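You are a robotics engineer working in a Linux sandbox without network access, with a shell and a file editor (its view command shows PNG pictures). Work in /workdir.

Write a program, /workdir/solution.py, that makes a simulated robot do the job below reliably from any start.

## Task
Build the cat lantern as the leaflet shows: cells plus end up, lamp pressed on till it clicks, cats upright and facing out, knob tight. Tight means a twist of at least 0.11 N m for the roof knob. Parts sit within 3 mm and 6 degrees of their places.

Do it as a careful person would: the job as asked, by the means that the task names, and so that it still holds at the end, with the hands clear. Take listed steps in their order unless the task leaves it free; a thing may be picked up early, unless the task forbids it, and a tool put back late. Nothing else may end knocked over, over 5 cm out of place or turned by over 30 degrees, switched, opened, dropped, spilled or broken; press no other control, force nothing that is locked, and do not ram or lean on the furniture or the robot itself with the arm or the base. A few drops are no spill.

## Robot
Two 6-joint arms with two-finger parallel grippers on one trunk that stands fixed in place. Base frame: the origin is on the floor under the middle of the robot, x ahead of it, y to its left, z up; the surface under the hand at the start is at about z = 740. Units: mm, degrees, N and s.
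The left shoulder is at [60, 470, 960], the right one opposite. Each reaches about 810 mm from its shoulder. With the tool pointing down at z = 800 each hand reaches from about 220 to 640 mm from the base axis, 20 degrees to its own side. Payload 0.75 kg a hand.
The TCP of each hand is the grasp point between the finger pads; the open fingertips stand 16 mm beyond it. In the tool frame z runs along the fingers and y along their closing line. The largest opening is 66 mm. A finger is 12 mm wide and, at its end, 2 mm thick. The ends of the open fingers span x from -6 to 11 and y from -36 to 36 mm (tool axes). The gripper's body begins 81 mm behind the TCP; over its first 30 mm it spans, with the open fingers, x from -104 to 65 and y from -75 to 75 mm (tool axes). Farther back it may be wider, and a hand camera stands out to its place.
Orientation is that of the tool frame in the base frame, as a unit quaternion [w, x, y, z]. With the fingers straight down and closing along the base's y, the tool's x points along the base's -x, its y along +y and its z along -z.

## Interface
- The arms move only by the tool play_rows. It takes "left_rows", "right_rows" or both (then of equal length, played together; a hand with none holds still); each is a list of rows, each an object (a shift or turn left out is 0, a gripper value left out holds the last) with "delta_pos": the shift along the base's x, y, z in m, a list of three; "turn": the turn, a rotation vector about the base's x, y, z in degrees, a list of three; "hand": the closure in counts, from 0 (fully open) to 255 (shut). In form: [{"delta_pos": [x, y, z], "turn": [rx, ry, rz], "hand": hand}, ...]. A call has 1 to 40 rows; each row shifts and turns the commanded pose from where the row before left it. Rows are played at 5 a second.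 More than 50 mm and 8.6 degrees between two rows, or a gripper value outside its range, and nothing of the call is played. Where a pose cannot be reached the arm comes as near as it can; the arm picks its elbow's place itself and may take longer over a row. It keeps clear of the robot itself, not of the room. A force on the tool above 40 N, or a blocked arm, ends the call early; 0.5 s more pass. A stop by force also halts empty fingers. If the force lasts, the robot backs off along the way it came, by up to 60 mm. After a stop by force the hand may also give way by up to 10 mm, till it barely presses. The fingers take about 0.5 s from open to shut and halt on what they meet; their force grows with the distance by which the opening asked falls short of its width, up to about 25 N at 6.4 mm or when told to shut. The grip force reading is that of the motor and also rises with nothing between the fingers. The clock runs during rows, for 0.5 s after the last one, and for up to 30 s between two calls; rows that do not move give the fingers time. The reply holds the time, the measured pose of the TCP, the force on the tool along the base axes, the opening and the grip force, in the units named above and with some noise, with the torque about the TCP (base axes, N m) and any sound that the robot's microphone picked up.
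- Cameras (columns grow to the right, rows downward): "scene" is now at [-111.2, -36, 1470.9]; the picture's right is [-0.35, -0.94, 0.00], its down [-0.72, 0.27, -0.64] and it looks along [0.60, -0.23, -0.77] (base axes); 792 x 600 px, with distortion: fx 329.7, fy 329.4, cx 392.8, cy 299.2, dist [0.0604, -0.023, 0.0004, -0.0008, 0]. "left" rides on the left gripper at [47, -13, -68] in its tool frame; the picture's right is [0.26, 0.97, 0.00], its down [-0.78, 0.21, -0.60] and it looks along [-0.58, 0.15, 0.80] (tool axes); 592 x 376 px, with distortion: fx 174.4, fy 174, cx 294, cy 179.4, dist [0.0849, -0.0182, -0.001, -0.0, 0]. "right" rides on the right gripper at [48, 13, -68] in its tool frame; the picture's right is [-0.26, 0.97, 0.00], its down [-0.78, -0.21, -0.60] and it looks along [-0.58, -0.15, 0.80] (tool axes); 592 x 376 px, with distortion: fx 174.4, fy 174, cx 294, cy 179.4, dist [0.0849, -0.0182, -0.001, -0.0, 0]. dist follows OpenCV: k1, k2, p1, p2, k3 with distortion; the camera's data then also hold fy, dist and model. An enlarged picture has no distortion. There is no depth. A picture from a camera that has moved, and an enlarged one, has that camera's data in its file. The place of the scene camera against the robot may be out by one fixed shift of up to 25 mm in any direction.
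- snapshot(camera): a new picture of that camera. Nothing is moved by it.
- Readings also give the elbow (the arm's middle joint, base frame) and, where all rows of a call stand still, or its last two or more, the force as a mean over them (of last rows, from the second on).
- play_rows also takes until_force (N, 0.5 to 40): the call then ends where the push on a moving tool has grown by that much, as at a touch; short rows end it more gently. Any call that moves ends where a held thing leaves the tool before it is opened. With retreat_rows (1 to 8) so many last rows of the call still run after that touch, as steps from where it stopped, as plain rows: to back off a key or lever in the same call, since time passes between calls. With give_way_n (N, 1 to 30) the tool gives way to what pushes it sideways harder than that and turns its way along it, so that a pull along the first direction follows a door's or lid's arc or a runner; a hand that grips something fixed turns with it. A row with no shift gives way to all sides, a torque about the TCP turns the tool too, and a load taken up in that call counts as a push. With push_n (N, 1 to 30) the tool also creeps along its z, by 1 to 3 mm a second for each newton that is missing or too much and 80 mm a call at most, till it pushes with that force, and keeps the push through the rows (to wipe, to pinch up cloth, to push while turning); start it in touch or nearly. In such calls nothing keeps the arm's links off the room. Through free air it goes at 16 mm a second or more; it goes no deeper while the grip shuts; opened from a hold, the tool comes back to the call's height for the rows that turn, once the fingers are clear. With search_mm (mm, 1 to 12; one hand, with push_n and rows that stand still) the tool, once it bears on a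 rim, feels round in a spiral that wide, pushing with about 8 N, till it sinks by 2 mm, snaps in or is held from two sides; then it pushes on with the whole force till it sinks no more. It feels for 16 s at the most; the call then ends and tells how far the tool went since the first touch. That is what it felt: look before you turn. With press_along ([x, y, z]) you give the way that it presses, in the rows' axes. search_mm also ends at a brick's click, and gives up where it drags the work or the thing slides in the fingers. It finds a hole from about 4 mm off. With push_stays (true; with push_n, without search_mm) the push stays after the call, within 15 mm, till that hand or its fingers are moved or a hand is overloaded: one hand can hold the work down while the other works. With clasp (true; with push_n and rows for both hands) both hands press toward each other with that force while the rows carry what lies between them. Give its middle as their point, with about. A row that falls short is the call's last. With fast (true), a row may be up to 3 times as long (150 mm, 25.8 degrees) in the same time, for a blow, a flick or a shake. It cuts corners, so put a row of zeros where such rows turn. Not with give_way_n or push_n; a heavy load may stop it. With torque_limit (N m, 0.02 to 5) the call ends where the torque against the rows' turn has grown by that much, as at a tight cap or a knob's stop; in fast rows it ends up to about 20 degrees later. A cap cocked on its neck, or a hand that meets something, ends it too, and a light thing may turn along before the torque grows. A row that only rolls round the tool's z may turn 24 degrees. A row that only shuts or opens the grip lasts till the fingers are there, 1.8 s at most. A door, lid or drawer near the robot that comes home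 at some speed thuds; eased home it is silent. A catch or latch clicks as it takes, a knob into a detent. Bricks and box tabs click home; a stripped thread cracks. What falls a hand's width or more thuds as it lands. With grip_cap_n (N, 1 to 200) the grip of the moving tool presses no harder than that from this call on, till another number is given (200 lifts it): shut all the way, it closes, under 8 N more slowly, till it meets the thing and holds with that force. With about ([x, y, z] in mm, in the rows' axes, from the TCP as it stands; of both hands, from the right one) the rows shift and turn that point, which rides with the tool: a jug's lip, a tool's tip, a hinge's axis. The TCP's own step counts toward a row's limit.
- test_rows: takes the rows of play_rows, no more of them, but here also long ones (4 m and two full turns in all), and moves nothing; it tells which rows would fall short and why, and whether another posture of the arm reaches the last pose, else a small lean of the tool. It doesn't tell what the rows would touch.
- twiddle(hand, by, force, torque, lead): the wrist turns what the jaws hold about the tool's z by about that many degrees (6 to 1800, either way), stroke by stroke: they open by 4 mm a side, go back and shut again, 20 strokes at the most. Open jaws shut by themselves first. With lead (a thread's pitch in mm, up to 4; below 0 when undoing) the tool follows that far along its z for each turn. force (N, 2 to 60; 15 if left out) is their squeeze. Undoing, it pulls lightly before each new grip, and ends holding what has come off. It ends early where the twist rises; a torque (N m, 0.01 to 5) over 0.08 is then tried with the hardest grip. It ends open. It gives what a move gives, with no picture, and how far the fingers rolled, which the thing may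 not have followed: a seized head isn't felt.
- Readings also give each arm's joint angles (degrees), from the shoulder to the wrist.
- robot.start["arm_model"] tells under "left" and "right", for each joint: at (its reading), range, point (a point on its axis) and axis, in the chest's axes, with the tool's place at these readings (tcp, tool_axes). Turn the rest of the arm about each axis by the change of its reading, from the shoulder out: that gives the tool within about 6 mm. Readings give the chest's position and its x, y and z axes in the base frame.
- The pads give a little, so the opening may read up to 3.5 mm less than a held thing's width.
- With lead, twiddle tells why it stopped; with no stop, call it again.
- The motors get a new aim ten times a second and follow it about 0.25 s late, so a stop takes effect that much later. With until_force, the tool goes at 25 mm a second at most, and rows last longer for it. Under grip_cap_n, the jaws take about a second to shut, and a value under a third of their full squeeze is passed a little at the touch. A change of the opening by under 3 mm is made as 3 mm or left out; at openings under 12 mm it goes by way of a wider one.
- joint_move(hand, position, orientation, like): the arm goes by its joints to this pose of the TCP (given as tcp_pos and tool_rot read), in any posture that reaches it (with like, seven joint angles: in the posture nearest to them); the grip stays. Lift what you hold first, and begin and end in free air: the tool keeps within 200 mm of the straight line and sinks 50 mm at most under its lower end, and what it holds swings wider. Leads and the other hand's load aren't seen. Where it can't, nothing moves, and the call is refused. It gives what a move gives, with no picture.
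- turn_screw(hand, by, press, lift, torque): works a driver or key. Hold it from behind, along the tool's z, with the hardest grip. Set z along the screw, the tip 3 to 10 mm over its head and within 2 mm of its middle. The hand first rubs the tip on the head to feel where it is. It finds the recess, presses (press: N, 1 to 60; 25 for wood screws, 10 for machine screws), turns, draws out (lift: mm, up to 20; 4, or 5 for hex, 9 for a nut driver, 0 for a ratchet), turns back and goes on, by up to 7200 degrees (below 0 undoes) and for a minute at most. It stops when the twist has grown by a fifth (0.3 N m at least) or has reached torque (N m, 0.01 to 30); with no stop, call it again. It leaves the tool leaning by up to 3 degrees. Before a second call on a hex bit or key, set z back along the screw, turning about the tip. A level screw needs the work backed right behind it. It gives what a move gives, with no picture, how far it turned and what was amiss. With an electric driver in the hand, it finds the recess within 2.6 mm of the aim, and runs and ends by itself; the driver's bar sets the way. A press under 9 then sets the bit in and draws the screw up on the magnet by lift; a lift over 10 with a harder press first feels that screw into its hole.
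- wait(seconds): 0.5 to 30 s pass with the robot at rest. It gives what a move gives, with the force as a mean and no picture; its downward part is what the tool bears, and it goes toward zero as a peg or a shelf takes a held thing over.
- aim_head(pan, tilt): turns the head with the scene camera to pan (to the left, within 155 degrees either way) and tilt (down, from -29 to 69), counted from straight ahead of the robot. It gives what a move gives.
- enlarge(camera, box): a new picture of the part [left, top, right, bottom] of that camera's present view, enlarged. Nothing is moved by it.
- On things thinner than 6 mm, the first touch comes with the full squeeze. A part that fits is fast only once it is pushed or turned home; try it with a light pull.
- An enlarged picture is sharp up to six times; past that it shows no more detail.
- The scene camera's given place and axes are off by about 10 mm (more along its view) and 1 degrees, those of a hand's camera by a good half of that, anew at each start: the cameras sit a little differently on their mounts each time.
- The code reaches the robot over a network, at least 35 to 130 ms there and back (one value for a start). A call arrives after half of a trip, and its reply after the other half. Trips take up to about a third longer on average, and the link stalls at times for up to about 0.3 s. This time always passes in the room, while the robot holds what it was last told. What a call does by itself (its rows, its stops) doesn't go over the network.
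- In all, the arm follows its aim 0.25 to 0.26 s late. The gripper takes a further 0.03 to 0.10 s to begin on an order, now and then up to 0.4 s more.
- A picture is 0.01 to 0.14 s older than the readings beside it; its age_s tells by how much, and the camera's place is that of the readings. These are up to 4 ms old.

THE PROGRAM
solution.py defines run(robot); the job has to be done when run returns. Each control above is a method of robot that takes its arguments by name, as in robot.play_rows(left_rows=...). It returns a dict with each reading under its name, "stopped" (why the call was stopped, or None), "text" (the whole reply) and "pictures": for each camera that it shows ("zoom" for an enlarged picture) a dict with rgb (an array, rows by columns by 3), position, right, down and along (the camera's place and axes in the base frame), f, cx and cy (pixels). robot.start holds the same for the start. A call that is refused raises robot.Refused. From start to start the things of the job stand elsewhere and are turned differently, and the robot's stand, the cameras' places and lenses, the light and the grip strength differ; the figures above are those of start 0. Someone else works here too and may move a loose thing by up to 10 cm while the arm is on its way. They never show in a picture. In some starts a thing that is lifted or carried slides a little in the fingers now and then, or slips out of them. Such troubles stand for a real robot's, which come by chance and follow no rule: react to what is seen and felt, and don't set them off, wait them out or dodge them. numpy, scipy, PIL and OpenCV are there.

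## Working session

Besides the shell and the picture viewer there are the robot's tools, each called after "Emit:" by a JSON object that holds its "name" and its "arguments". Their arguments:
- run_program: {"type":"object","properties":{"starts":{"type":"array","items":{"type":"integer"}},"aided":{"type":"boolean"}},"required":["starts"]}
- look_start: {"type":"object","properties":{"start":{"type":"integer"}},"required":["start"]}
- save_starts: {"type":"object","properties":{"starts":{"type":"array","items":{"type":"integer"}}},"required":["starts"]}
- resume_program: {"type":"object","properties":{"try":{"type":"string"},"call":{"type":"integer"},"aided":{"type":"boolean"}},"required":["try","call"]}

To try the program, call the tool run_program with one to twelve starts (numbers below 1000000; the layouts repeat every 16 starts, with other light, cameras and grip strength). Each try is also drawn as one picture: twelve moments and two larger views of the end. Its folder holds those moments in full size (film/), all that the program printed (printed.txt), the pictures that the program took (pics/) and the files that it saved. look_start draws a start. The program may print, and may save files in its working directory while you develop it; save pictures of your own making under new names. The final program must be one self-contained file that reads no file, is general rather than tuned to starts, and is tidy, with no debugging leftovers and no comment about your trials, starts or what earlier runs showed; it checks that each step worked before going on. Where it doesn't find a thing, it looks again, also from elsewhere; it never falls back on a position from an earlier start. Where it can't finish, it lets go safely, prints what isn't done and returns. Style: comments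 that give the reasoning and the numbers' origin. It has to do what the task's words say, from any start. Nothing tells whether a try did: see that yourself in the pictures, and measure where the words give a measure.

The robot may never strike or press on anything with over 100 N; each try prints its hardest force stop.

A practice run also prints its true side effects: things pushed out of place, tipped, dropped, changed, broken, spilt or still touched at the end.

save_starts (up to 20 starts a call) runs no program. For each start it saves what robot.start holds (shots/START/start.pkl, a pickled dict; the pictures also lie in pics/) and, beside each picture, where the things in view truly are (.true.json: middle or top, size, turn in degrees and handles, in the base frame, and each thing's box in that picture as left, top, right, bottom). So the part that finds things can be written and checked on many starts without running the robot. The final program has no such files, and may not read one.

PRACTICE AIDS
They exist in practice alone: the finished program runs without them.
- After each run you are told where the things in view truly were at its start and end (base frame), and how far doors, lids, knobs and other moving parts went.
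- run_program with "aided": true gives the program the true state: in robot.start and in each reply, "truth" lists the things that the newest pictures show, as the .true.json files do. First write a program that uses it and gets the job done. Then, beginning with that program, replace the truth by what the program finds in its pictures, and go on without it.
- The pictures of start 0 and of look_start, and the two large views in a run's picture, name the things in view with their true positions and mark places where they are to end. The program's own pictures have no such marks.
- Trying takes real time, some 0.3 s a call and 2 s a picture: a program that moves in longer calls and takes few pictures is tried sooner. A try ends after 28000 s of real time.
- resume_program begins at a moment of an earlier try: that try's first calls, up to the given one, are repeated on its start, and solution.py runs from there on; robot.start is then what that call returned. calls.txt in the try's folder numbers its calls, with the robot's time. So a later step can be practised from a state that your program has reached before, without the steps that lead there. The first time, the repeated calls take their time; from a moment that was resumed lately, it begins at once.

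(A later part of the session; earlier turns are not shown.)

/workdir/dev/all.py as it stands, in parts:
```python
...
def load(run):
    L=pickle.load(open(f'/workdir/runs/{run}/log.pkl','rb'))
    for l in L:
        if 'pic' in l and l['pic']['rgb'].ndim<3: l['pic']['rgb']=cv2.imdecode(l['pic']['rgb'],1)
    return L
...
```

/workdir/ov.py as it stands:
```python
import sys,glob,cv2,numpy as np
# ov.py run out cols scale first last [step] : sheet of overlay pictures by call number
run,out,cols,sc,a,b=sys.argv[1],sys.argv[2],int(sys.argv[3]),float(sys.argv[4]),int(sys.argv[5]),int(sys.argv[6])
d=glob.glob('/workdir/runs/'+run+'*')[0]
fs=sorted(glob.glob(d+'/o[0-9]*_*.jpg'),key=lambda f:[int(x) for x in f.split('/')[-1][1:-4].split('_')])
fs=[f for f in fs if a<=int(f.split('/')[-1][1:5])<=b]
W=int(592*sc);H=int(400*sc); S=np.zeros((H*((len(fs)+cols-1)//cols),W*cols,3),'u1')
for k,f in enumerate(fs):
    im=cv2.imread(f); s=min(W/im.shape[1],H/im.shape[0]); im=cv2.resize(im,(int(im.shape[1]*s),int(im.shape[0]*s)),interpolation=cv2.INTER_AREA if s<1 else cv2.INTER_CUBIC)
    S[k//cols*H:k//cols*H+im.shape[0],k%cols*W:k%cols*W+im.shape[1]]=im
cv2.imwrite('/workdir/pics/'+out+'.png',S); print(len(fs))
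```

```bash
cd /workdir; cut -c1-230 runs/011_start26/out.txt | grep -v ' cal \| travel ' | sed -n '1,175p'
```

```text
   8.5 #4 leaflet [np.float64(0.951417004048583), np.float64(0.9433198380566802), np.float64(0.6270491803278688)] [171.07 -20.7  -12.86]
  94.5 #36   tool right 0.88 250 [ 0.31  0.15 -0.89  0.02  0.2  -0.07]
  98.0 #38   tool right 0.74 622 [-0.04 -0.12 -0.84  0.2   0.22  0.13]
 101.8 #40   tool right 0.70 318 [-1.45 -0.46  1.98 -0.46 -0.29 -0.06]
 105.1 #42   tool right 0.71 722 [ 0.54 -0.34 -0.54  0.27  0.09 -0.12]
 114.2 #45   tool left 0.72 422 [ 0.73  0.31 -0.27  0.03  0.17 -0.05]
 117.5 #47   tool left 0.77 244 [-0.12  0.07 -0.11 -0.01  0.1   0.12]
 121.2 #49   tool left 0.72 619 [-0.03 -0.59 -0.07  0.27 -0.23 -0.02]
 124.1 #51   tool left 0.87 619 [-0.37 -0.23 -0.19 -0.11  0.09  0.01]
 126.8 #53   tool left 0.79 718 [-0.54  0.27  0.56  0.03  0.61  0.07]
 131.3 #54 found roof 0.69 [ -53.72 -334.79   28.07] 0.06
 131.3 #54 found knob 0.68 [ -37.11 -145.81   13.33] 0.77
 131.3 #54 found lamp 0.68 [-142.93  343.56    7.04] 34.71
 131.3 #54 found cell 0.67 [-105.9   238.76   25.08] 0.06
 131.3 #54 found cell 0.66 [-40.88 346.8   25.15] 0.15
 131.3 #54 found diffuser 0.59 [-125.56  -18.94    9.53] 0.43
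 131.3 #54 found cell 0.57 [-103.18   91.     25.33] 0.27
 131.3 #54 CHOSE cell [-105.9   238.76   25.08] left tilt 15.00 [ 0. -0. 40.]
 166.1 #57   tool left 0.69 369 [-0.35  0.55  0.71 -0.03  0.4  -0.03]
 166.1 #59   measure cell [(0.86, 240), (0.49, 45)] [-0.59  0.53  1.37 -0.31 -0.19 -1.12]
 171.8 #62 reached [ 3.27  1.19  0.71 -0.06  0.52 -0.24] [-2.5  2.  -2.5]
 173.7 #63 TROUBLE the fingers did not get hold of the cell
 173.7 #63 CHOSE cell [-106.54  239.46   26.45] left tilt 15.00 [ 0. -0. 40.]
 177.7 #66   tool left 0.73 353 [-0.01  0.08  0.26  0.01  0.04  0.03]
 177.7 #68   measure cell [(0.74, 233), (0.72, 76)] [ 0.39 -0.19 -1.23  0.37  0.3   1.34]
 183.6 #71 reached [ 0.04  0.07 -0.21  0.05  0.16  0.06] [-0.7 -1.  -2.5]
 184.6 #72 gripped cell 12.70 [-0.42  0.22 -0.3  -0.01  0.04  0.11] [ 1.9 -2.   0.7]
 186.4 #73 bring left 0.43 0 inf
 191.0 #75   tool left 0.73 795 [-0.29  0.39 -0.57  0.05 -0.12 -0.03]
 191.0 #77   measure cell [(0.9, 240)] [-0.59  0.45  0.85 -0.28 -0.5   0.41]
 195.1 #79   tool left 0.67 558 [-0.4  -0.24 -0.01  0.08  0.08  0.03]
 195.1 #82   measure cell [(0.88, 226), (0.95, 116)] [-0.21  0.03  0.26 -0.07 -0.01  0.07]
 197.5 #83   hover 3.19 [ 2.98 -1.09  2.61] [ 5.6 -8.8  2.3]
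 198.9 #84   hover 1.06 [ 0.74  0.75 -1.03] [  7.9 -10.8   0.8]
 200.4 #85   hover 1.20 [0.07 1.18 1.45] [-1.6  3.1  1.3]
 201.8 #86   hover 0.58 [ 0.07  0.56 -0.92] [-9.2 13.6 -1. ]
 203.6 #87   down 15.50 [ 0.12 -0.74  2.68] [-13.5  19.7   0.3]
 205.0 #89   tool left 0.65 541 [ 0.09 -0.42  0.13 -0.02 -0.06 -0.02]
 205.0 #92   measure cell [(0.89, 216), (0.89, 122)] [-0.22  0.12  0.12  0.17  0.25 -0.23]
 207.4 #93   hover 1.53 [-1.48 -0.32 -5.41] [ 12.4 -20.4  -1.4]
 208.9 #94   hover 1.02 [-0.96  0.31 -3.22] [  7.2 -12.1  -2.8]
 210.3 #95   hover 1.69 [0.6  1.56 1.1 ] [-6.1 10.  -2.8]
 211.8 #96   hover 0.97 [ 0.82 -0.49  3.43] [-8.1 13.3 -1.6]
 214.0 #97   down 15.50 [ 1.89 -1.62  3.74] [-4.8  8.7 -1.1]
 215.4 #99   tool left 0.67 549 [ 0.    0.53  0.16 -0.17 -0.18 -0.27]
 215.4 #102   measure cell [(0.88, 224), (0.94, 117)] [ 0.18 -0.25  0.06 -0.31 -0.17 -0.16]
 218.1 #103   hover 0.99 [ 0.89 -0.4   4.83] [-5.   5.8 -0.5]
 219.5 #104   hover 1.06 [ 0.04 -1.05 -1.48] [ 4.5 -6.  -1.4]
 220.9 #105   hover 0.36 [ 0.19 -0.28 -1.2 ] [ 1.6 -1.6 -2.4]
 222.5 #106   down 15.50 [-0.4  -0.09  0.12] [ 0.7 -0.9 -1.6]
 224.3 #107   down 13.00 [-0.24 -0.47  1.43] [-0.9  1.6 -1.1]
 226.5 #108   down -0.50 [-0.84 -0.06  2.29] [-7.3 12.5 -0.9]
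 230.6 #111   tool left 0.67 554 [ 0.16  1.    0.32 -0.27 -0.09 -0.26]
 230.6 #113   measure cell [(0.91, 225)] [-0.64  0.01  2.13 -1.   -0.91 -0.09]
 230.6 #113 SEATED cell [-0.64  0.01  2.13 -1.   -0.91 -0.09]
 230.6 #113 CHOSE cell [-40.88 346.8   25.15] left tilt 7.00 [-0. -0. 40.]
 237.2 #116   tool left 0.72 179 [ 0.37 -1.55  0.76  0.33  0.13 -0.16]
 237.2 #118   measure cell [(0.87, 252), (0.82, 113)] [-0.13 -0.39  0.53 -0.14 -0.19 -0.31]
 239.4 #120   tool left 0.73 182 [ 0.31  0.28 -0.31  0.02  0.2  -0.12]
 239.4 #122   measure cell [(0.83, 250), (0.76, 114)] [ 0.02  0.06 -0.02 -0.05 -0.05 -1.72]
 245.2 #125 reached [ 0.   -0.93 -0.43  0.11  0.01  0.25] [ 1.4  0.4 -1.9]
 246.2 #126 gripped cell 12.70 [-0.27 -0.89 -0.59  0.06 -0.02  0.32] [-2.3  1.6 -0.5]
 248.1 #127 bring left 0.07 0 inf
 252.3 #129   tool left 0.76 512 [-0.19  1.16  0.73 -0.26  0.02 -0.23]
 252.3 #131   measure cell [(0.9, 210), (0.59, 49)] [-0.07  0.66 -0.54  0.85 -0.53 -0.84]
 256.4 #133   tool left 0.70 428 [ 0.27  0.37 -0.43  0.13  0.09 -0.23]
 256.4 #136   measure cell [(0.87, 209), (0.67, 43), (0.91, 171)] [-0.15 -0.05  0.39 -0.09 -0.19 -0.47]
 259.0 #137   hover 0.25 [-0.18  0.14 -1.05] [ 5.1 -6.4 -0.6]
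 260.6 #138   down 15.50 [-0.11  0.09  2.55] [-9.1 13.  -0.9]
 262.0 #140   tool left 0.73 439 [ 0.09  0.2  -0.4  -0.03 -0.09 -0.84]
 262.0 #143   measure cell [(0.89, 210), (0.47, 45), (0.94, 201)] [-0.14 -0.01  0.11 -0.    0.07 -0.3 ]
 264.4 #144   hover 2.08 [ 0.39 -2.04  1.03] [ 6.3 -8.7  0.8]
 265.9 #145   hover 1.06 [-0.5   0.93 -2.99] [ 2.4 -3.3 -1.8]
 267.3 #146   hover 1.33 [ 0.17 -1.32  0.22] [ 4.2 -4.9 -1.3]
 268.7 #147   hover 0.87 [-0.18  0.84 -1.3 ] [-1.3  2.5 -2. ]
 270.3 #148   down 15.50 [-0.   -0.13  2.22] [ 11.5 -16.    3.4]
 271.8 #150   tool left 0.73 434 [ 0.07  0.43 -0.21  0.05 -0.05 -0.89]
 271.8 #153   measure cell [(0.91, 208), (0.41, 46), (0.93, 204)] [-0.18 -0.15 -0.07 -0.25  0.38  0.45]
 274.4 #154   hover 0.59 [ 0.12 -0.56 -1.73] [  6.9 -10.5  -1.4]
 276.1 #155   down 15.50 [-0.1  -0.13  4.36] [-2.3  4.   1.1]
 277.5 #157   tool left 0.70 432 [ 0.29  0.06 -0.37 -0.03 -0.03 -0.94]
 277.5 #160   measure cell [(0.89, 208), (0.44, 43), (0.95, 200)] [-0.01 -0.02  0.05 -0.03 -0.01 -0.06]
 280.0 #161   hover 0.85 [0.05 0.85 1.17] [ 5.5 -8.   0.6]
 282.0 #162   down 15.50 [-0.66  0.2  -0.03] [ 6.5 -9.8 -0.5]
 283.6 #163   down 13.00 [-0.28  0.26 -0.42] [  6.3 -10.1  -0.2]
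 285.8 #164   down -0.50 [-0.25  0.29  1.59] [ 10.7 -15.5   3.2]
 289.9 #167   tool left 0.74 507 [ 0.29  0.16 -0.39 -0.08 -0.08 -0.76]
 289.9 #169   measure cell [(0.86, 205), (0.46, 85)] [-0.26 -0.17  1.16 -0.19 -0.37 -0.1 ]
 289.9 #169 SEATED cell [-0.26 -0.17  1.16 -0.19 -0.37 -0.1 ]
 289.9 #169 CHOSE cell [-103.18   91.     25.33] right tilt 7.00 [ 0.  0. 40.]
 303.7 #173   tool right 0.65 446 [ 0.11  0.68  0.05 -0.01 -0.06  0.01]
 303.7 #175   measure cell [(0.87, 236), (0.64, 86)] [-0.4  -0.43  1.77  0.24 -0.42  2.28]
 309.5 #178 reached [-0.87 -0.07 -0.95 -0.12 -0.23  0.06] [ -5.3 -11.7  -0.5]
 310.5 #179 gripped cell 12.70 [-0.94 -0.15 -1.02 -0.12 -0.23  0.07] [-1.  -0.5  0.8]
 312.4 #180 bring right 0.10 0 inf
 315.3 #182   tool right 0.66 534 [-0.56  0.53 -0.41  0.05  0.14  0.09]
 315.3 #184   measure cell [(0.79, 236), (0.64, 45)] [-0.14 -0.44 -0.16 -0.2  -0.86  0.68]
 319.2 #186   tool right 0.62 407 [-0.13  0.07 -0.28 -0.12 -0.06  0.08]
 319.2 #189   measure cell [(0.78, 232), (0.87, 39), (0.92, 119)] [ 0.16  0.22 -0.38 -0.13  0.11  0.33]
 321.7 #190   hover 1.16 [-1.11  0.29  1.57] [-2.  -3.6 -1.5]
 323.1 #191   hover 1.70 [1.42 0.89 1.16] [5.8 7.1 0.8]
 324.6 #192   hover 1.91 [-1.72 -0.78 -2.24] [-0.4 -1.1 -3. ]
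 326.0 #193   hover 0.96 [0.93 0.08 1.45] [-2.  -2.3 -0.1]
 328.1 #194   down 15.50 [1.12 2.92 3.77] [2.4 3.2 0.7]
 329.5 #196   tool right 0.63 402 [-0.36 -0.35 -0.36 -0.25  0.12 -0.91]
 329.5 #199   measure cell [(0.74, 231), (0.66, 41), (0.83, 202)] [-0.19  0.    0.08  0.02  0.2  -0.14]
 332.1 #200   hover 1.76 [ 1.62  0.67 -0.69] [-0.5  0.3 -2.5]
 333.6 #201   hover 0.89 [0.26 0.81 1.43] [ 5.8  8.  -1.8]
 335.6 #202   down 15.50 [-0.06 -0.29  1.51] [ 6.2  6.5 -0.1]
 337.4 #203   down 13.00 [0.31 0.5  3.89] [-1.4 -2.5 -1.1]
 338.8 #205   tool right 0.64 393 [-0.2  -0.16 -0.42 -0.23  0.15 -0.92]
 338.8 #208   measure cell [(0.76, 234), (0.57, 35), (0.84, 184)] [-0.29 -0.11  0.26  0.01  0.27 -0.23]
 341.3 #209   hover 0.92 [-0.53  0.74  1.33] [ 2.3  3.8 -0.6]
 342.7 #210   hover 0.74 [ 0.37 -0.61 -0.08] [-0.5 -0.2 -1.4]
 344.6 #211   down 15.50 [-0.43  0.15  0.11] [-1.9 -2.2 -2.8]
 346.2 #212   down 13.00 [-1.16 -0.42 -0.59] [3.7 5.1 0.1]
 348.4 #213   down -0.50 [-0.04  0.28  1.88] [5.  6.2 1.5]
 351.8 #216   tool right 0.65 448 [ 0.46 -0.04 -0.15 -0.06  0.17 -0.47]
 351.8 #218   measure cell [(0.76, 200), (0.59, 91)] [-0.05  0.06  0.25  0.06  0.17  0.17]
 351.8 #218 SEATED cell [-0.05  0.06  0.25  0.06  0.17  0.17]
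 351.8 #218 CHOSE lamp [-142.93  343.56    7.04] left tilt 30.00 [ 0.   -0.   16.88]
 365.2 #222   tool left 0.87 452 [-4.75  2.03 -0.89 -0.22 -0.64 -0.76]
 365.2 #224   measure lamp [(0.75, 461), (0.84, 163)] [ 0.01 -0.22  0.49 -0.69  0.53 -1.65]
 367.3 #226   tool left 0.90 467 [ 0.04 -0.24 -0.5   0.06 -0.15 -0.01]
 367.3 #228   measure lamp [(0.82, 470), (0.77, 189)] [-0.05 -0.07  0.22  0.13 -0.33  1.49]
 373.0 #231 reached [-0.28  0.04  0.56 -0.12  0.11 -0.19] [-1.6  1.5 -3.4]
 374.0 #232 gripped lamp 18.40 [-0.57  0.35  0.4  -0.1   0.06 -0.08] [-4.3  2.9 -0.3]
 375.9 #233 bring left 1.03 0 inf
 381.6 #235   tool left 0.69 512 [-0.35 -2.09 -0.   -0.75  0.05  0.65]
 381.6 #237   measure lamp [(0.76, 341), (0.79, 14)] [0.65 0.27 0.02 0.94 0.02 0.34]
 384.6 #239   tool left 0.68 492 [ 0.12  0.1   0.07  0.1   0.15 -0.05]
 384.6 #242   measure lamp [(0.75, 339), (0.69, 13), (0.78, 410)] [-0.02 -0.03 -0.05  0.   -0.03  0.2 ]
 387.2 #243   hover 1.20 [0.67 0.84 0.44] [-4.1  6.3 -0.6]
 388.6 #244   hover 0.37 [-0.1   0.34  0.25] [-0.5  0.2  0.4]
 390.5 #245   down 5.55 [-0.12 -0.36  0.92] [ 0.1 -1.2  0.2]
 392.1 #246   down 3.00 [ 0.12 -1.22  3.61] [-2.5  5.2  2.8]
 393.5 #248   tool left 0.67 478 [ 0.65  0.84 -0.5   0.09  0.18 -0.07]
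 393.5 #251   measure lamp [(0.76, 339), (0.69, 13), (0.77, 426)] [ 0.05  0.02  0.12  0.08 -0.01 -0.02]
 396.1 #252   hover 0.55 [ 0.24 -0.41  2.19] [ 2.2 -2.2 -0.1]
 398.1 #253   down 5.55 [-0.07  0.27  0.8 ] [-6.2  8.  -1.1]
 399.8 #254   down 3.00 [ 0.28 -0.78  3.37] [-2.1  2.9  3.8]
 401.2 #256   tool left 0.69 487 [-0.41  0.18 -0.15  0.01 -0.09 -0.39]
 401.2 #259   measure lamp [(0.74, 338), (0.5, 10), (0.77, 407)] [ 0.45 -0.02  0.08 -0.07 -1.45 -0.05]
 403.7 #260   hover 1.07 [0.2  0.95 0.17] [-1.9  1.9 -3.3]
 405.2 #261   hover 0.46 [-0.38 -0.18  1.17] [-4.   3.7 -0.9]
 407.2 #262   down 5.55 [ 0.02 -0.03  0.68] [-3.   4.  -1.2]
 409.0 #263   down 3.00 [-0.27  0.11  2.79] [-2.5  4.3  0. ]
 410.7 #265   tool left 0.67 492 [-0.19  0.39 -0.19  0.    0.09 -0.12]
 410.7 #268   measure lamp [(0.76, 339), (0.81, 16), (0.78, 409)] [-0.06 -0.01 -0.03 -0.11 -0.05 -0.48]
 413.3 #269   hover 1.62 [ 0.93  1.3  -0.76] [-2.6  2.3 -2.6]
 414.8 #270   hover 0.58 [-0.26 -0.41  0.24] [ 2.  -4.1 -1.5]
 416.6 #271   down 5.55 [-0.71  0.17 -0.55] [-4.2  4.5 -1.7]
 418.2 #272   down 3.00 [-0.08 -0.34  0.64] [-1.7  3.2 -1.2]
 419.8 #273   down -0.50 [ 0.17 -0.6   2.84] [-3.3  3.3  1.7]
 422.1 #274 press 8 [ 2.56 -4.11 60.99] [-5.1  5.6 12.7] 18.20
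 424.3 #275 press 14 [ 4.35 -6.82 60.61] [-6.3  8.8 15.1] 18.20
 426.5 #276 press 20 [  6.59 -10.22  60.37] [-6.5  9.6 21.1] 18.20
 428.7 #277 press 28 [ 10.66 -16.07  59.17] [-11.4  17.   32.4] 18.40
 432.2 #280   tool left 0.19 410 [ 0.07  0.57 -0.09 -0.02  0.01  0.27]
 432.2 #282   measure lamp [(0.27, 317), (0.15, 160)] [ 0.15  0.38  4.2   0.82  0.45 -0.09]
 432.2 #282 TROUBLE the lamp is not where it was
 444.4 #291   tool right 0.18 618 [-1.01 -0.61 -0.34  0.01 -0.38 -0.02]
 447.8 #293   tool right 0.26 435 [ 1.35  0.62  1.19 -0.41  0.78 -0.33]
 472.9 #297   tool right 0.19 502 [-0.49  0.58 -0.26 -0.34 -0.07 -0.03]
 476.1 #299   tool right 0.39 472 [ 3.57 -0.26  1.91 -0.34  1.52  0.32]
 483.8 #302   tool left 0.17 627 [ 0.35  0.14  0.64 -0.13  0.01 -0.43]
 487.3 #304   tool left 0.47 248 [ 3.2  -1.59  1.43  0.42  0.8   0.02]
 490.9 #306   tool left 0.42 464 [ 0.6   0.84 -2.58  0.18 -0.43 -0.03]
 494.3 #308   tool left 0.48 141 [ 0.14  0.17  0.09 -0.03 -0.13 -0.05]
 497.8 #310   tool left 0.34 309 [ 0.26 -1.05 -0.51  0.39  0.27 -0.04]
 501.3 #311 GAVE UP a lamp is nowhere to be seen
 501.3 #311 END real 926 cpu 148
```

```bash
cd /workdir && for s in 21 23; do cut -c1-260 runs/011_start$s/out.txt | grep -v ' cal \| travel \|  tool ' | sed -n '/CHOSE lamp/,$p' | grep -v 'hover'; done; cut -c1-200 runs/011_start24/out.txt | grep -v ' cal \|  tool \|hover' | sed -n '/CHOSE cell/,$p' | tail -42
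```

```text
 261.0 #147 CHOSE lamp [-103.25  152.03   10.5 ] right tilt 0.00 [ 0.  0. 15.]
 265.8 #152   measure lamp [(0.91, 415), (0.71, 170)] [-0.23 -0.21  0.79  0.09  0.09  1.9 ]
 267.8 #156   measure lamp [(0.89, 407), (0.73, 158)] [ 0.09  0.01 -0.17  0.07 -0.07 -0.21]
 273.6 #159 reached [-1.72 -1.26 -2.1   0.1  -0.25 -0.08] [-1.  -2.8 -0.1]
 274.6 #160 gripped lamp 18.50 [-1.75 -1.03 -2.1   0.02 -0.26 -0.04] [-0.1 -1.2 -0.1]
 276.4 #161 bring right 0.01 0 inf
 279.5 #165   measure lamp [(0.81, 369), (0.59, 156)] [ 0.05  0.36 -0.38 -0.09 -0.56  0.09]
 282.1 #170   measure lamp [(0.86, 374), (0.42, 154), (0.86, 504)] [-0.23 -0.11  0.52 -0.39  0.81  1.55]
 290.4 #175   down 5.55 [-0.47 -0.74  0.26] [-1.7 -2.5 -2. ]
 292.0 #176   down 3.00 [-0.21 -0.24  0.38] [ 1.2  0.4 -2.3]
 293.6 #177   down -0.50 [ 0.31 -0.09  2.76] [3.3 3.4 1.9]
 295.8 #178 press 8 [ 1.3   0.46 60.58] [-0.9 -0.4  9.7] 18.50
 298.0 #179 press 14 [ 1.47  0.63 60.46] [-3.7 -2.7 15.1] 18.50
 300.2 #180 press 20 [ 1.86  0.95 60.03] [-6.  -6.1 20.4] 18.50
 302.3 #181 press 28 [ 4.11  3.08 56.5 ] [-9.3 -8.5 30.3] 18.50
 306.6 #186   measure lamp [(0.87, 405), (0.7, 167)] [ 0.1   0.28  0.56  0.73 -0.78  0.33]
 306.6 #186 SEATED lamp [ 0.1   0.28  0.56  0.73 -0.78  0.33]
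 306.6 #186 CHOSE diffuser [ -44.9  -143.84    8.85] right tilt 0.00 [0. 0. 9.]
 311.9 #191   measure diffuser [(0.96, 202), (0.81, 59)] [ 0.79  0.53  0.11  0.71 -0.24 -0.58]
 314.1 #195   measure diffuser [(0.98, 163), (0.9, 51)] [-0.13  0.06 -0.29 -0.2   0.23  0.5 ]
 319.6 #198 reached [ 2.14 -0.14  4.09  0.03  0.8   0.04] [-6.6 -3.   7.6]
 321.4 #199 TROUBLE the fingers did not get hold of the diffuser
 321.4 #199 CHOSE diffuser [ -44.24 -143.31    8.69] right tilt 0.00 [0. 0. 9.]
 324.4 #204   measure diffuser [(0.95, 204), (0.79, 81)] [-0.02  0.3   0.33  0.12 -0.24 -0.61]
 329.7 #207 reached [-2.22 -0.58 -1.93  0.11 -0.45  0.51] [ 0.9 -0.6  0.9]
 331.4 #208 TROUBLE the fingers did not get hold of the diffuser
 331.4 #208 CHOSE diffuser [ -44.3  -143.03    9.02] right tilt 0.00 [0. 0. 9.]
 334.3 #213   measure diffuser [(0.97, 208), (0.77, 84)] [-0.29  0.03  0.02 -0.03  0.18 -0.17]
 339.7 #216 reached [-0.16 -0.52  0.62  0.08 -0.1  -0.09] [-3.7 -2.2 -2.6]
 340.7 #217 gripped diffuser 25.50 [-1.52 -0.58 -0.48  0.08 -0.01 -0.09] [-1.9 -2.2  0.6]
 342.5 #218 bring right 0.01 0 inf
 345.4 #222   measure diffuser [(0.73, 176), (0.66, 53)] [-0.36 -0.15 -1.46 -0.3  -0.12  0.14]
 348.3 #227   measure diffuser [(0.77, 177), (0.6, 52), (0.77, 251)] [-0.04 -0.04  0.07  0.02 -0.12 -0.06]
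 357.4 #232   down 8.15 [4.79 3.42 1.24] [7.3 7.3 3.2]
 359.4 #233   down 5.00 [4.4  3.23 4.47] [-3.  -3.4  1.1]
 361.0 #238   measure diffuser [(0.74, 178), (0.7, 53), (0.77, 236)] [-0.1  -0.    0.01  0.14  0.1  -0.51]
 370.9 #243   down 8.15 [11.94  9.31  1.41] [-1.1 -1.6 -2.2]
 373.7 #244   down 5.00 [12.62  9.82  4.13] [-6.3 -6.2  0.2]
 375.5 #249   measure diffuser [(0.36, 177), (0.36, 53), (0.27, 183)] [-0.18  0.06  0.03  0.04  0.1  -0.43]
 375.5 #253   measure diffuser [(0.14, 152), (0.1, 48), (0.08, 144)] [-0.61  0.43 -0.11  0.04  0.5  -1.14]
 375.5 #253 TROUBLE the diffuser cannot be made out in the hand
 375.5 #253 bring right 0.02 0 inf
 381.1 #257   measure diffuser [(0.11, 171), (0.13, 79)] [-1.13  0.99  1.07  0.79 -6.99  0.8 ]
 381.1 #260   measure diffuser [(0.06, 214), (0.0, 79)] [-0.77 -1.35  3.79 -2.79  2.74  1.55]
 381.1 #260 TROUBLE the diffuser cannot be made out in the hand
 381.1 #260 bring right inf 0 inf
 381.1 #260 bring right inf 0 inf
 381.1 #260 bring right inf 0 inf
 381.1 #260 bring right inf 0 inf
 381.1 #260 TROUBLE no hand can bring the diffuser to its place
 381.1 #260 GAVE UP no hand can bring the diffuser to its place
 381.1 #260 END real 661 cpu 81
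 331.5 #191 CHOSE lamp [-105.15   73.12   10.46] right tilt 0.00 [ 0.  0. 15.]
 336.4 #196   measure lamp [(0.94, 418), (0.75, 183)] [-0.57 -0.55  0.95 -0.75  0.48  1.6 ]
 342.1 #199 reached [ 0.74  0.54  0.83 -0.22  0.28 -0.09] [-1.2 -3.5 -1.4]
 343.1 #200 gripped lamp 18.50 [ 0.61  0.37  0.72 -0.16  0.24 -0.06] [ 0.9 -0.3 -0.4]
 344.9 #201 bring right 0.02 0 inf
 347.7 #205   measure lamp [(0.84, 394), (0.77, 135)] [-0.2  -0.06 -0.5  -0.52 -0.34 -0.88]
 350.2 #210   measure lamp [(0.85, 398), (0.8, 128), (0.88, 529)] [ 0.    0.02  0.06 -0.15 -0.09  0.87]
 354.3 #212   down 5.55 [0.24 0.33 1.18] [4.2 2.1 0. ]
 355.9 #213   down 3.00 [0.6  0.46 3.51] [-2.8 -1.3  3.2]
 357.2 #218   measure lamp [(0.87, 398), (0.84, 132), (0.9, 533)] [-0.16 -0.15 -0.02 -0.47  0.54  0.24]
 362.6 #221   down 5.55 [-0.48  0.53  0.05] [ 3.6  2.9 -1. ]
 364.1 #222   down 3.00 [-1.24 -0.46 -0.48] [-0.7 -0.9 -3.8]
 365.7 #223   down -0.50 [0.13 0.16 2.66] [1.8 0.9 2.8]
 367.8 #224 press 8 [ 0.41  0.51 60.45] [-3.3 -1.8  9.9] 18.50
 370.0 #225 press 14 [ 0.55  0.74 60.22] [-5.3 -3.5 15.2] 18.50
 372.1 #226 press 20 [ 1.66  1.57 60.07] [-4.3 -2.4 22.2] 18.50
 374.3 #227 press 28 [ 3.91  2.64 58.36] [-10.8  -6.3  33. ] 18.50
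 377.6 #232   measure lamp [(0.9, 436), (0.32, 152)] [-0.47 -0.24  1.63 -0.23  0.23  0.28]
 377.6 #232 SEATED lamp [-0.47 -0.24  1.63 -0.23  0.23  0.28]
 377.6 #232 CHOSE diffuser [-92.15  14.11   9.08] right tilt 0.00 [0. 0. 9.]
 382.4 #237   measure diffuser [(0.91, 186), (0.18, 49)] [ 0.24 -0.34  0.37  0.54 -0.1  -1.07]
 384.6 #241   measure diffuser [(0.92, 190), (0.2, 49)] [-0.12 -0.    0.24  0.07  0.28 -1.08]
 386.8 #245   measure diffuser [(0.9, 189), (0.19, 57)] [-0.13  0.04  0.31  0.05  0.14 -1.07]
 393.5 #249 reached [ 0.11 -0.31  3.1  -0.03  0.31 -0.14] [-0.1  0.2  0.9]
 395.2 #250 TROUBLE the fingers did not get hold of the diffuser
 395.2 #250 CHOSE diffuser [-92.12  13.71  10.  ] right tilt 0.00 [0. 0. 9.]
 398.0 #255   measure diffuser [(0.92, 194), (0.25, 68)] [-0.07 -0.08  0.24 -0.28 -0.04  0.8 ]
 403.5 #258 reached [-1.91  0.1  -1.1   0.01 -0.36  0.09] [-4.1 -3.3 -1.9]
 404.5 #259 gripped diffuser 25.50 [-2.41  0.18 -1.38  0.01 -0.41  0.08] [-1.5 -1.4 -0.4]
 406.2 #260 bring right 0.02 0 inf
 409.0 #264   measure diffuser [(0.87, 185), (0.29, 56)] [-0.42 -0.18 -0.89  0.01 -0.   -0.82]
 411.5 #269   measure diffuser [(0.9, 184), (0.26, 54), (0.88, 231)] [-0.05 -0.01 -0.04 -0.13 -0.16 -0.85]
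 422.6 #274   down 8.15 [18.18  9.64  1.01] [-2.2 -0.1 -2.8]
 425.9 #275   down 5.00 [20.13  9.18  3.8 ] [-7.2 -5.7 -2.1]
 427.9 #280   measure diffuser [(0.56, 186), (0.29, 56), (0.63, 171)] [-0.22 -0.12  0.06 -0.35  0.02 -0.55]
 446.1 #285   down 8.15 [55.7  29.09  7.36] [-4.  -1.7 -4.4]
 449.8 #290   measure diffuser [(0.32, 180), (0.1, 52), (0.42, 131)] [-0.4  -0.04 -0.22 -0.89 -0.11 -1.27]
 449.8 #294   measure diffuser [(0.2, 202), (0.07, 81), (0.17, 131)] [-0.15  0.09 -1.28  5.13 -5.21 -4.15]
 449.8 #294 TROUBLE the diffuser cannot be made out in the hand
 449.8 #294 bring right inf 0 inf
 449.8 #294 bring right inf 0 inf
 449.8 #294 bring right inf 0 inf
 449.8 #294 bring right inf 0 inf
 449.8 #294 TROUBLE no hand can bring the diffuser to its place
 449.8 #294 bring right inf 0 inf
 449.8 #294 bring right inf 0 inf
 449.8 #294 bring right inf 0 inf
 449.8 #294 bring right inf 0 inf
 449.8 #294 TROUBLE no hand can bring the diffuser to its place
 449.8 #294 bring right inf 0 inf
 449.8 #294 bring right inf 0 inf
 449.8 #294 bring right inf 0 inf
 449.8 #294 bring right inf 0 inf
 449.8 #294 TROUBLE no hand can bring the diffuser to its place
 449.8 #294 GAVE UP no hand can bring the diffuser to its place
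 449.8 #294 END real 794 cpu 95
 269.5 #141 bring right 0.16 0 inf
 269.5 #141 travel right 1 [45.64 47.9  48.41 -3.99 84.51 42.77]
 274.9 #145   measure cell [(0.85, 252), (0.34, 61)] [-0.22  0.36 -0.73  0.27 -0.21  1.46]
 278.8 #150   measure cell [(0.81, 234), (0.4, 42), (0.76, 198)] [ 0.16 -0.34  0.21 -0.32  0.1   0.01]
 286.0 #154   down 15.50 [-0.59  0.5  -0.28] [-5.3 -4.4  0.9]
 287.6 #155   down 13.00 [-0.06  0.77  1.11] [-11.1 -11.4   0.9]
 289.9 #156   down -0.50 [-0.07  1.05  2.51] [4.9 6.3 2.6]
 293.2 #161   measure cell [(0.86, 200), (0.61, 87)] [ 0.36 -0.58  2.36 -0.12  1.05  0.37]
 293.2 #161 SEATED cell [ 0.36 -0.58  2.36 -0.12  1.05  0.37]
 293.2 #161 CHOSE cell [-160.89   17.54   -6.21] left tilt 75.00 [ 0.  0. 25.]
 293.2 #161 travel right 1 [ -5.7  -29.96 116.7    1.    83.31  -5.73]
 302.9 #163 travel left 1 [-72.68  54.67  53.5   15.06  70.17 -77.24]
 309.1 #167   measure cell [(0.92, 264), (0.68, 90)] [-1.61  0.61  0.66  0.79  1.   -0.21]
 315.2 #170 reached [ 1.34 -1.93  1.32  0.08 -0.05  0.31] [  3.8 -15.9  -2.5]
 316.2 #171 gripped cell 12.90 [ 1.34 -1.42  1.75  0.   -0.02  0.21] [  2.5 -10.5   0.2]
 318.1 #172 bring left inf 0 inf
 318.1 #172 bring left inf 0 inf
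 318.1 #172 bring left inf 0 inf
 318.1 #172 bring left inf 0 inf
 318.1 #172 TROUBLE no hand can bring the cell to its place
 318.1 #172 bring left inf 0 inf
 318.1 #172 bring left inf 0 inf
 318.1 #172 bring left inf 0 inf
 318.1 #172 bring left inf 0 inf
 318.1 #172 TROUBLE no hand can bring the cell to its place
 318.1 #172 bring left inf 0 inf
 318.1 #172 bring left inf 0 inf
 318.1 #172 bring left inf 0 inf
 318.1 #172 bring left inf 0 inf
 318.1 #172 TROUBLE no hand can bring the cell to its place
 318.1 #172 bring left inf 0 inf
 318.1 #172 bring left inf 0 inf
 318.1 #172 bring left inf 0 inf
 318.1 #172 bring left inf 0 inf
 318.1 #172 TROUBLE no hand can bring the cell to its place
 318.1 #172 bring left inf 0 inf
 318.1 #172 bring left inf 0 inf
 318.1 #172 bring left inf 0 inf
 318.1 #172 bring left inf 0 inf
 318.1 #172 TROUBLE no hand can bring the cell to its place
 318.1 #172 GAVE UP no hand can bring the cell to its place
 318.1 #172 END real 587 cpu 144
```

```bash
cd /workdir && python - <<'EOF'
import pickle
for s,rng in ((21,range(178,183)),(23,range(224,229))):
    L=pickle.load(open(f'runs/011_start{s}/log.pkl','rb'))
    for i in rng:
        n,k,c=L[i]; print(s,i,n,{a:b for a,b in k.items() if 'rows' not in a}); 
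        print('   ',[l for l in c['text'].split('\n') if not l.startswith(('left','chest','head','right_elbow','right_tool'))])
EOF
sed -n '/#227/,/#253/p' runs/011_start21/out.txt | cut -c1-150; python ov.py 011_start21 a 3 0.8 184 186
```

```text
21 178 play_rows {'push_n': 8, 'press_along': [0, 0, -1]}
    ['t: 295.8', 'right_tcp_pos: [393.6, -173.9, 842.7]', 'right_ft_force: [-0.9, -0.4, 9.7]', 'right_mean force: [0.97, 0.14, 10.9]', 'right_torque: [-0.14, 0.12, 0.02]', 'right_gripper_width: 18.5', 'right_finger_force: 32.6', 'right_joint angles: [42.3, 26.0, 0.0, 96.6, -2.0, 55.1, 1.7]', "right joints allow a turn about the tool's z of: [170.0, -170.0]"]
21 179 play_rows {'push_n': 14, 'press_along': [0, 0, -1]}
    ['t: 298.0', 'right_tcp_pos: [393.7, -173.8, 842.6]', 'right_ft_force: [-3.7, -2.7, 15.1]', 'right_mean force: [-2.21, -2.35, 16.65]', 'right_torque: [-0.22, 0.27, -0.01]', 'right_gripper_width: 18.5', 'right_finger_force: 33.0', 'right_joint angles: [42.3, 25.9, 0.0, 96.7, -2.0, 54.8, 1.8]', "right joints allow a turn about the tool's z of: [170.0, -170.0]"]
21 180 play_rows {'push_n': 20, 'press_along': [0, 0, -1]}
    ['t: 300.2', 'right_tcp_pos: [394.0, -173.5, 842.2]', 'right_ft_force: [-6.0, -6.1, 20.4]', 'right_mean force: [-5.18, -4.83, 21.62]', 'right_torque: [-0.36, 0.38, -0.01]', 'right_gripper_width: 18.5', 'right_finger_force: 33.2', 'right_joint angles: [42.3, 25.9, 0.0, 96.9, -2.0, 54.5, 1.8]', "right joints allow a turn about the tool's z of: [170.0, -170.0]"]
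21 181 play_rows {'push_n': 28, 'press_along': [0, 0, -1]}
    ['t: 302.3', 'right_tcp_pos: [395.8, -171.6, 838.8]', 'right_ft_force: [-9.3, -8.5, 30.3]', 'right_mean force: [-8.13, -7.68, 27.63]', 'right_torque: [-0.43, 0.52, -0.02]', 'right_gripper_width: 18.5', 'right_finger_force: 33.2', 'right_joint angles: [42.3, 26.2, 0.0, 97.2, -2.1, 52.9, 1.9]', "right joints allow a turn about the tool's z of: [170.0, -170.0]", 'heard: snap']
21 182 play_rows {}
    ['t: 304.2', 'right_tcp_pos: [395.9, -171.2, 839.0]', 'right_ft_force: [4.9, 3.3, 0.5]', 'right_mean force: [3.98, 3.61, 1.0]', 'right_torque: [-0.2, 0.19, -0.01]', 'right_gripper_width: 32.5', 'right_finger_force: 0.1', 'right_joint angles: [42.4, 26.1, 0.0, 97.3, -2.1, 52.8, 1.9]', "right joints allow a turn about the tool's z of: [170.0, -170.0]"]
23 224 play_rows {'push_n': 8, 'press_along': [0, 0, -1]}
    ['t: 367.8', 'right_tcp_pos: [442.3, -225.4, 839.7]', 'right_ft_force: [-3.3, -1.8, 9.9]', 'right_mean force: [-2.19, -1.47, 11.24]', 'right_torque: [0.03, -0.1, -0.02]', 'right_gripper_width: 18.5', 'right_finger_force: 33.3', 'right_joint angles: [31.8, 27.1, 0.0, 95.2, 2.2, 54.6, 3.1]', "right joints allow a turn about the tool's z of: [170.0, -170.0]"]
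23 225 play_rows {'push_n': 14, 'press_along': [0, 0, -1]}
    ['t: 370.0', 'right_tcp_pos: [442.4, -225.2, 839.5]', 'right_ft_force: [-5.3, -3.5, 15.2]', 'right_mean force: [-3.88, -2.66, 16.7]', 'right_torque: [-0.2, 0.18, 0.02]', 'right_gripper_width: 18.5', 'right_finger_force: 33.0', 'right_joint angles: [31.8, 27.1, 0.0, 95.3, 2.2, 54.4, 3.1]', "right joints allow a turn about the tool's z of: [170.0, -170.0]"]
23 226 play_rows {'push_n': 20, 'press_along': [0, 0, -1]}
    ['t: 372.1', 'right_tcp_pos: [443.4, -224.5, 839.4]', 'right_ft_force: [-4.3, -2.4, 22.2]', 'right_mean force: [-5.23, -3.31, 21.55]', 'right_torque: [-0.39, 0.54, 0.06]', 'right_gripper_width: 18.5', 'right_finger_force: 33.3', 'right_joint angles: [31.9, 27.1, 0.0, 95.4, 2.2, 54.0, 3.1]', "right joints allow a turn about the tool's z of: [170.0, -170.0]"]
23 227 play_rows {'push_n': 28, 'press_along': [0, 0, -1]}
    ['t: 374.3', 'right_tcp_pos: [445.4, -223.7, 837.8]', 'right_ft_force: [-10.8, -6.3, 33.0]', 'right_mean force: [-8.07, -5.47, 29.48]', 'right_torque: [-0.56, 0.57, 0.04]', 'right_gripper_width: 18.5', 'right_finger_force: 33.3', 'right_joint angles: [31.8, 27.2, 0.0, 95.6, 2.2, 52.9, 3.1]', "right joints allow a turn about the tool's z of: [170.0, -170.0]", 'heard: snap']
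23 228 play_rows {}
    ['t: 375.3', 'right_tcp_pos: [442.5, -217.8, 837.9]', 'right_ft_force: [-11.5, -4.1, 30.8]', 'right_mean force: [-11.17, -5.14, 31.53]', 'right_torque: [-0.91, 0.54, -0.12]', 'right_gripper_width: 32.2', 'right_finger_force: 0.0', 'right_joint angles: [32.5, 27.2, 0.0, 95.6, 2.6, 52.8, 3.7]', "right joints allow a turn about the tool's z of: [170.0, -170.0]"]
 348.3 #227   measure diffuser [(0.77, 177), (0.6, 52), (0.77, 251)] [-0.04 -0.04  0.07  0.02 -0.12 -0.06]
 350.7 #228   hover 6.14 [5.28 3.01 4.49] [ 5.6  4.7 -0.5]
 352.1 #229   hover 5.45 [4.22 3.24 1.87] [ 7.2  7.6 -0.4]
 353.5 #230   hover 3.43 [ 3.14  1.17 -0.72] [ 1.7  1.2 -2.2]
 354.9 #231   hover 7.78 [5.75 5.09 4.91] [4.5 4.9 1.1]
 357.4 #232   down 8.15 [4.79 3.42 1.24] [7.3 7.3 3.2]
 359.4 #233   down 5.00 [4.4  3.23 4.47] [-3.  -3.4  1.1]
 361.0 #235   tool right 0.71 344 [-0.02  0.35 -0.46 -0.08 -0.    0.02]
 361.0 #238   measure diffuser [(0.74, 178), (0.7, 53), (0.77, 236)] [-0.1  -0.    0.01  0.14  0.1  -0.51]
 363.5 #239   hover 16.13 [13.06  9.11  1.77] [2.1 1.7 0.5]
 365.1 #240   hover 13.26 [10.87  7.23  0.08] [-5.1 -4.  -2.2]
 366.5 #241   hover 17.48 [13.4  10.91  2.  ] [ 1.8  2.2 -1.1]
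 368.1 #242   hover 14.56 [11.42  8.64  0.27] [-2.9 -1.4 -3.2]
 370.9 #243   down 8.15 [11.94  9.31  1.41] [-1.1 -1.6 -2.2]
 373.7 #244   down 5.00 [12.62  9.82  4.13] [-6.3 -6.2  0.2]
 375.5 #246   tool right 0.74 343 [ 0.06  0.08 -0.17 -0.08  0.01 -0.03]
 375.5 #249   measure diffuser [(0.36, 177), (0.36, 53), (0.27, 183)] [-0.18  0.06  0.03  0.04  0.1  -0.43]
 375.5 #250   tool right 0.74 345 [-0.3  -0.05 -0.18  0.   -0.12 -0.09]
 375.5 #253   measure diffuser [(0.14, 152), (0.1, 48), (0.08, 144)] [-0.61  0.43 -0.11  0.04  0.5  -1.14]
2
```

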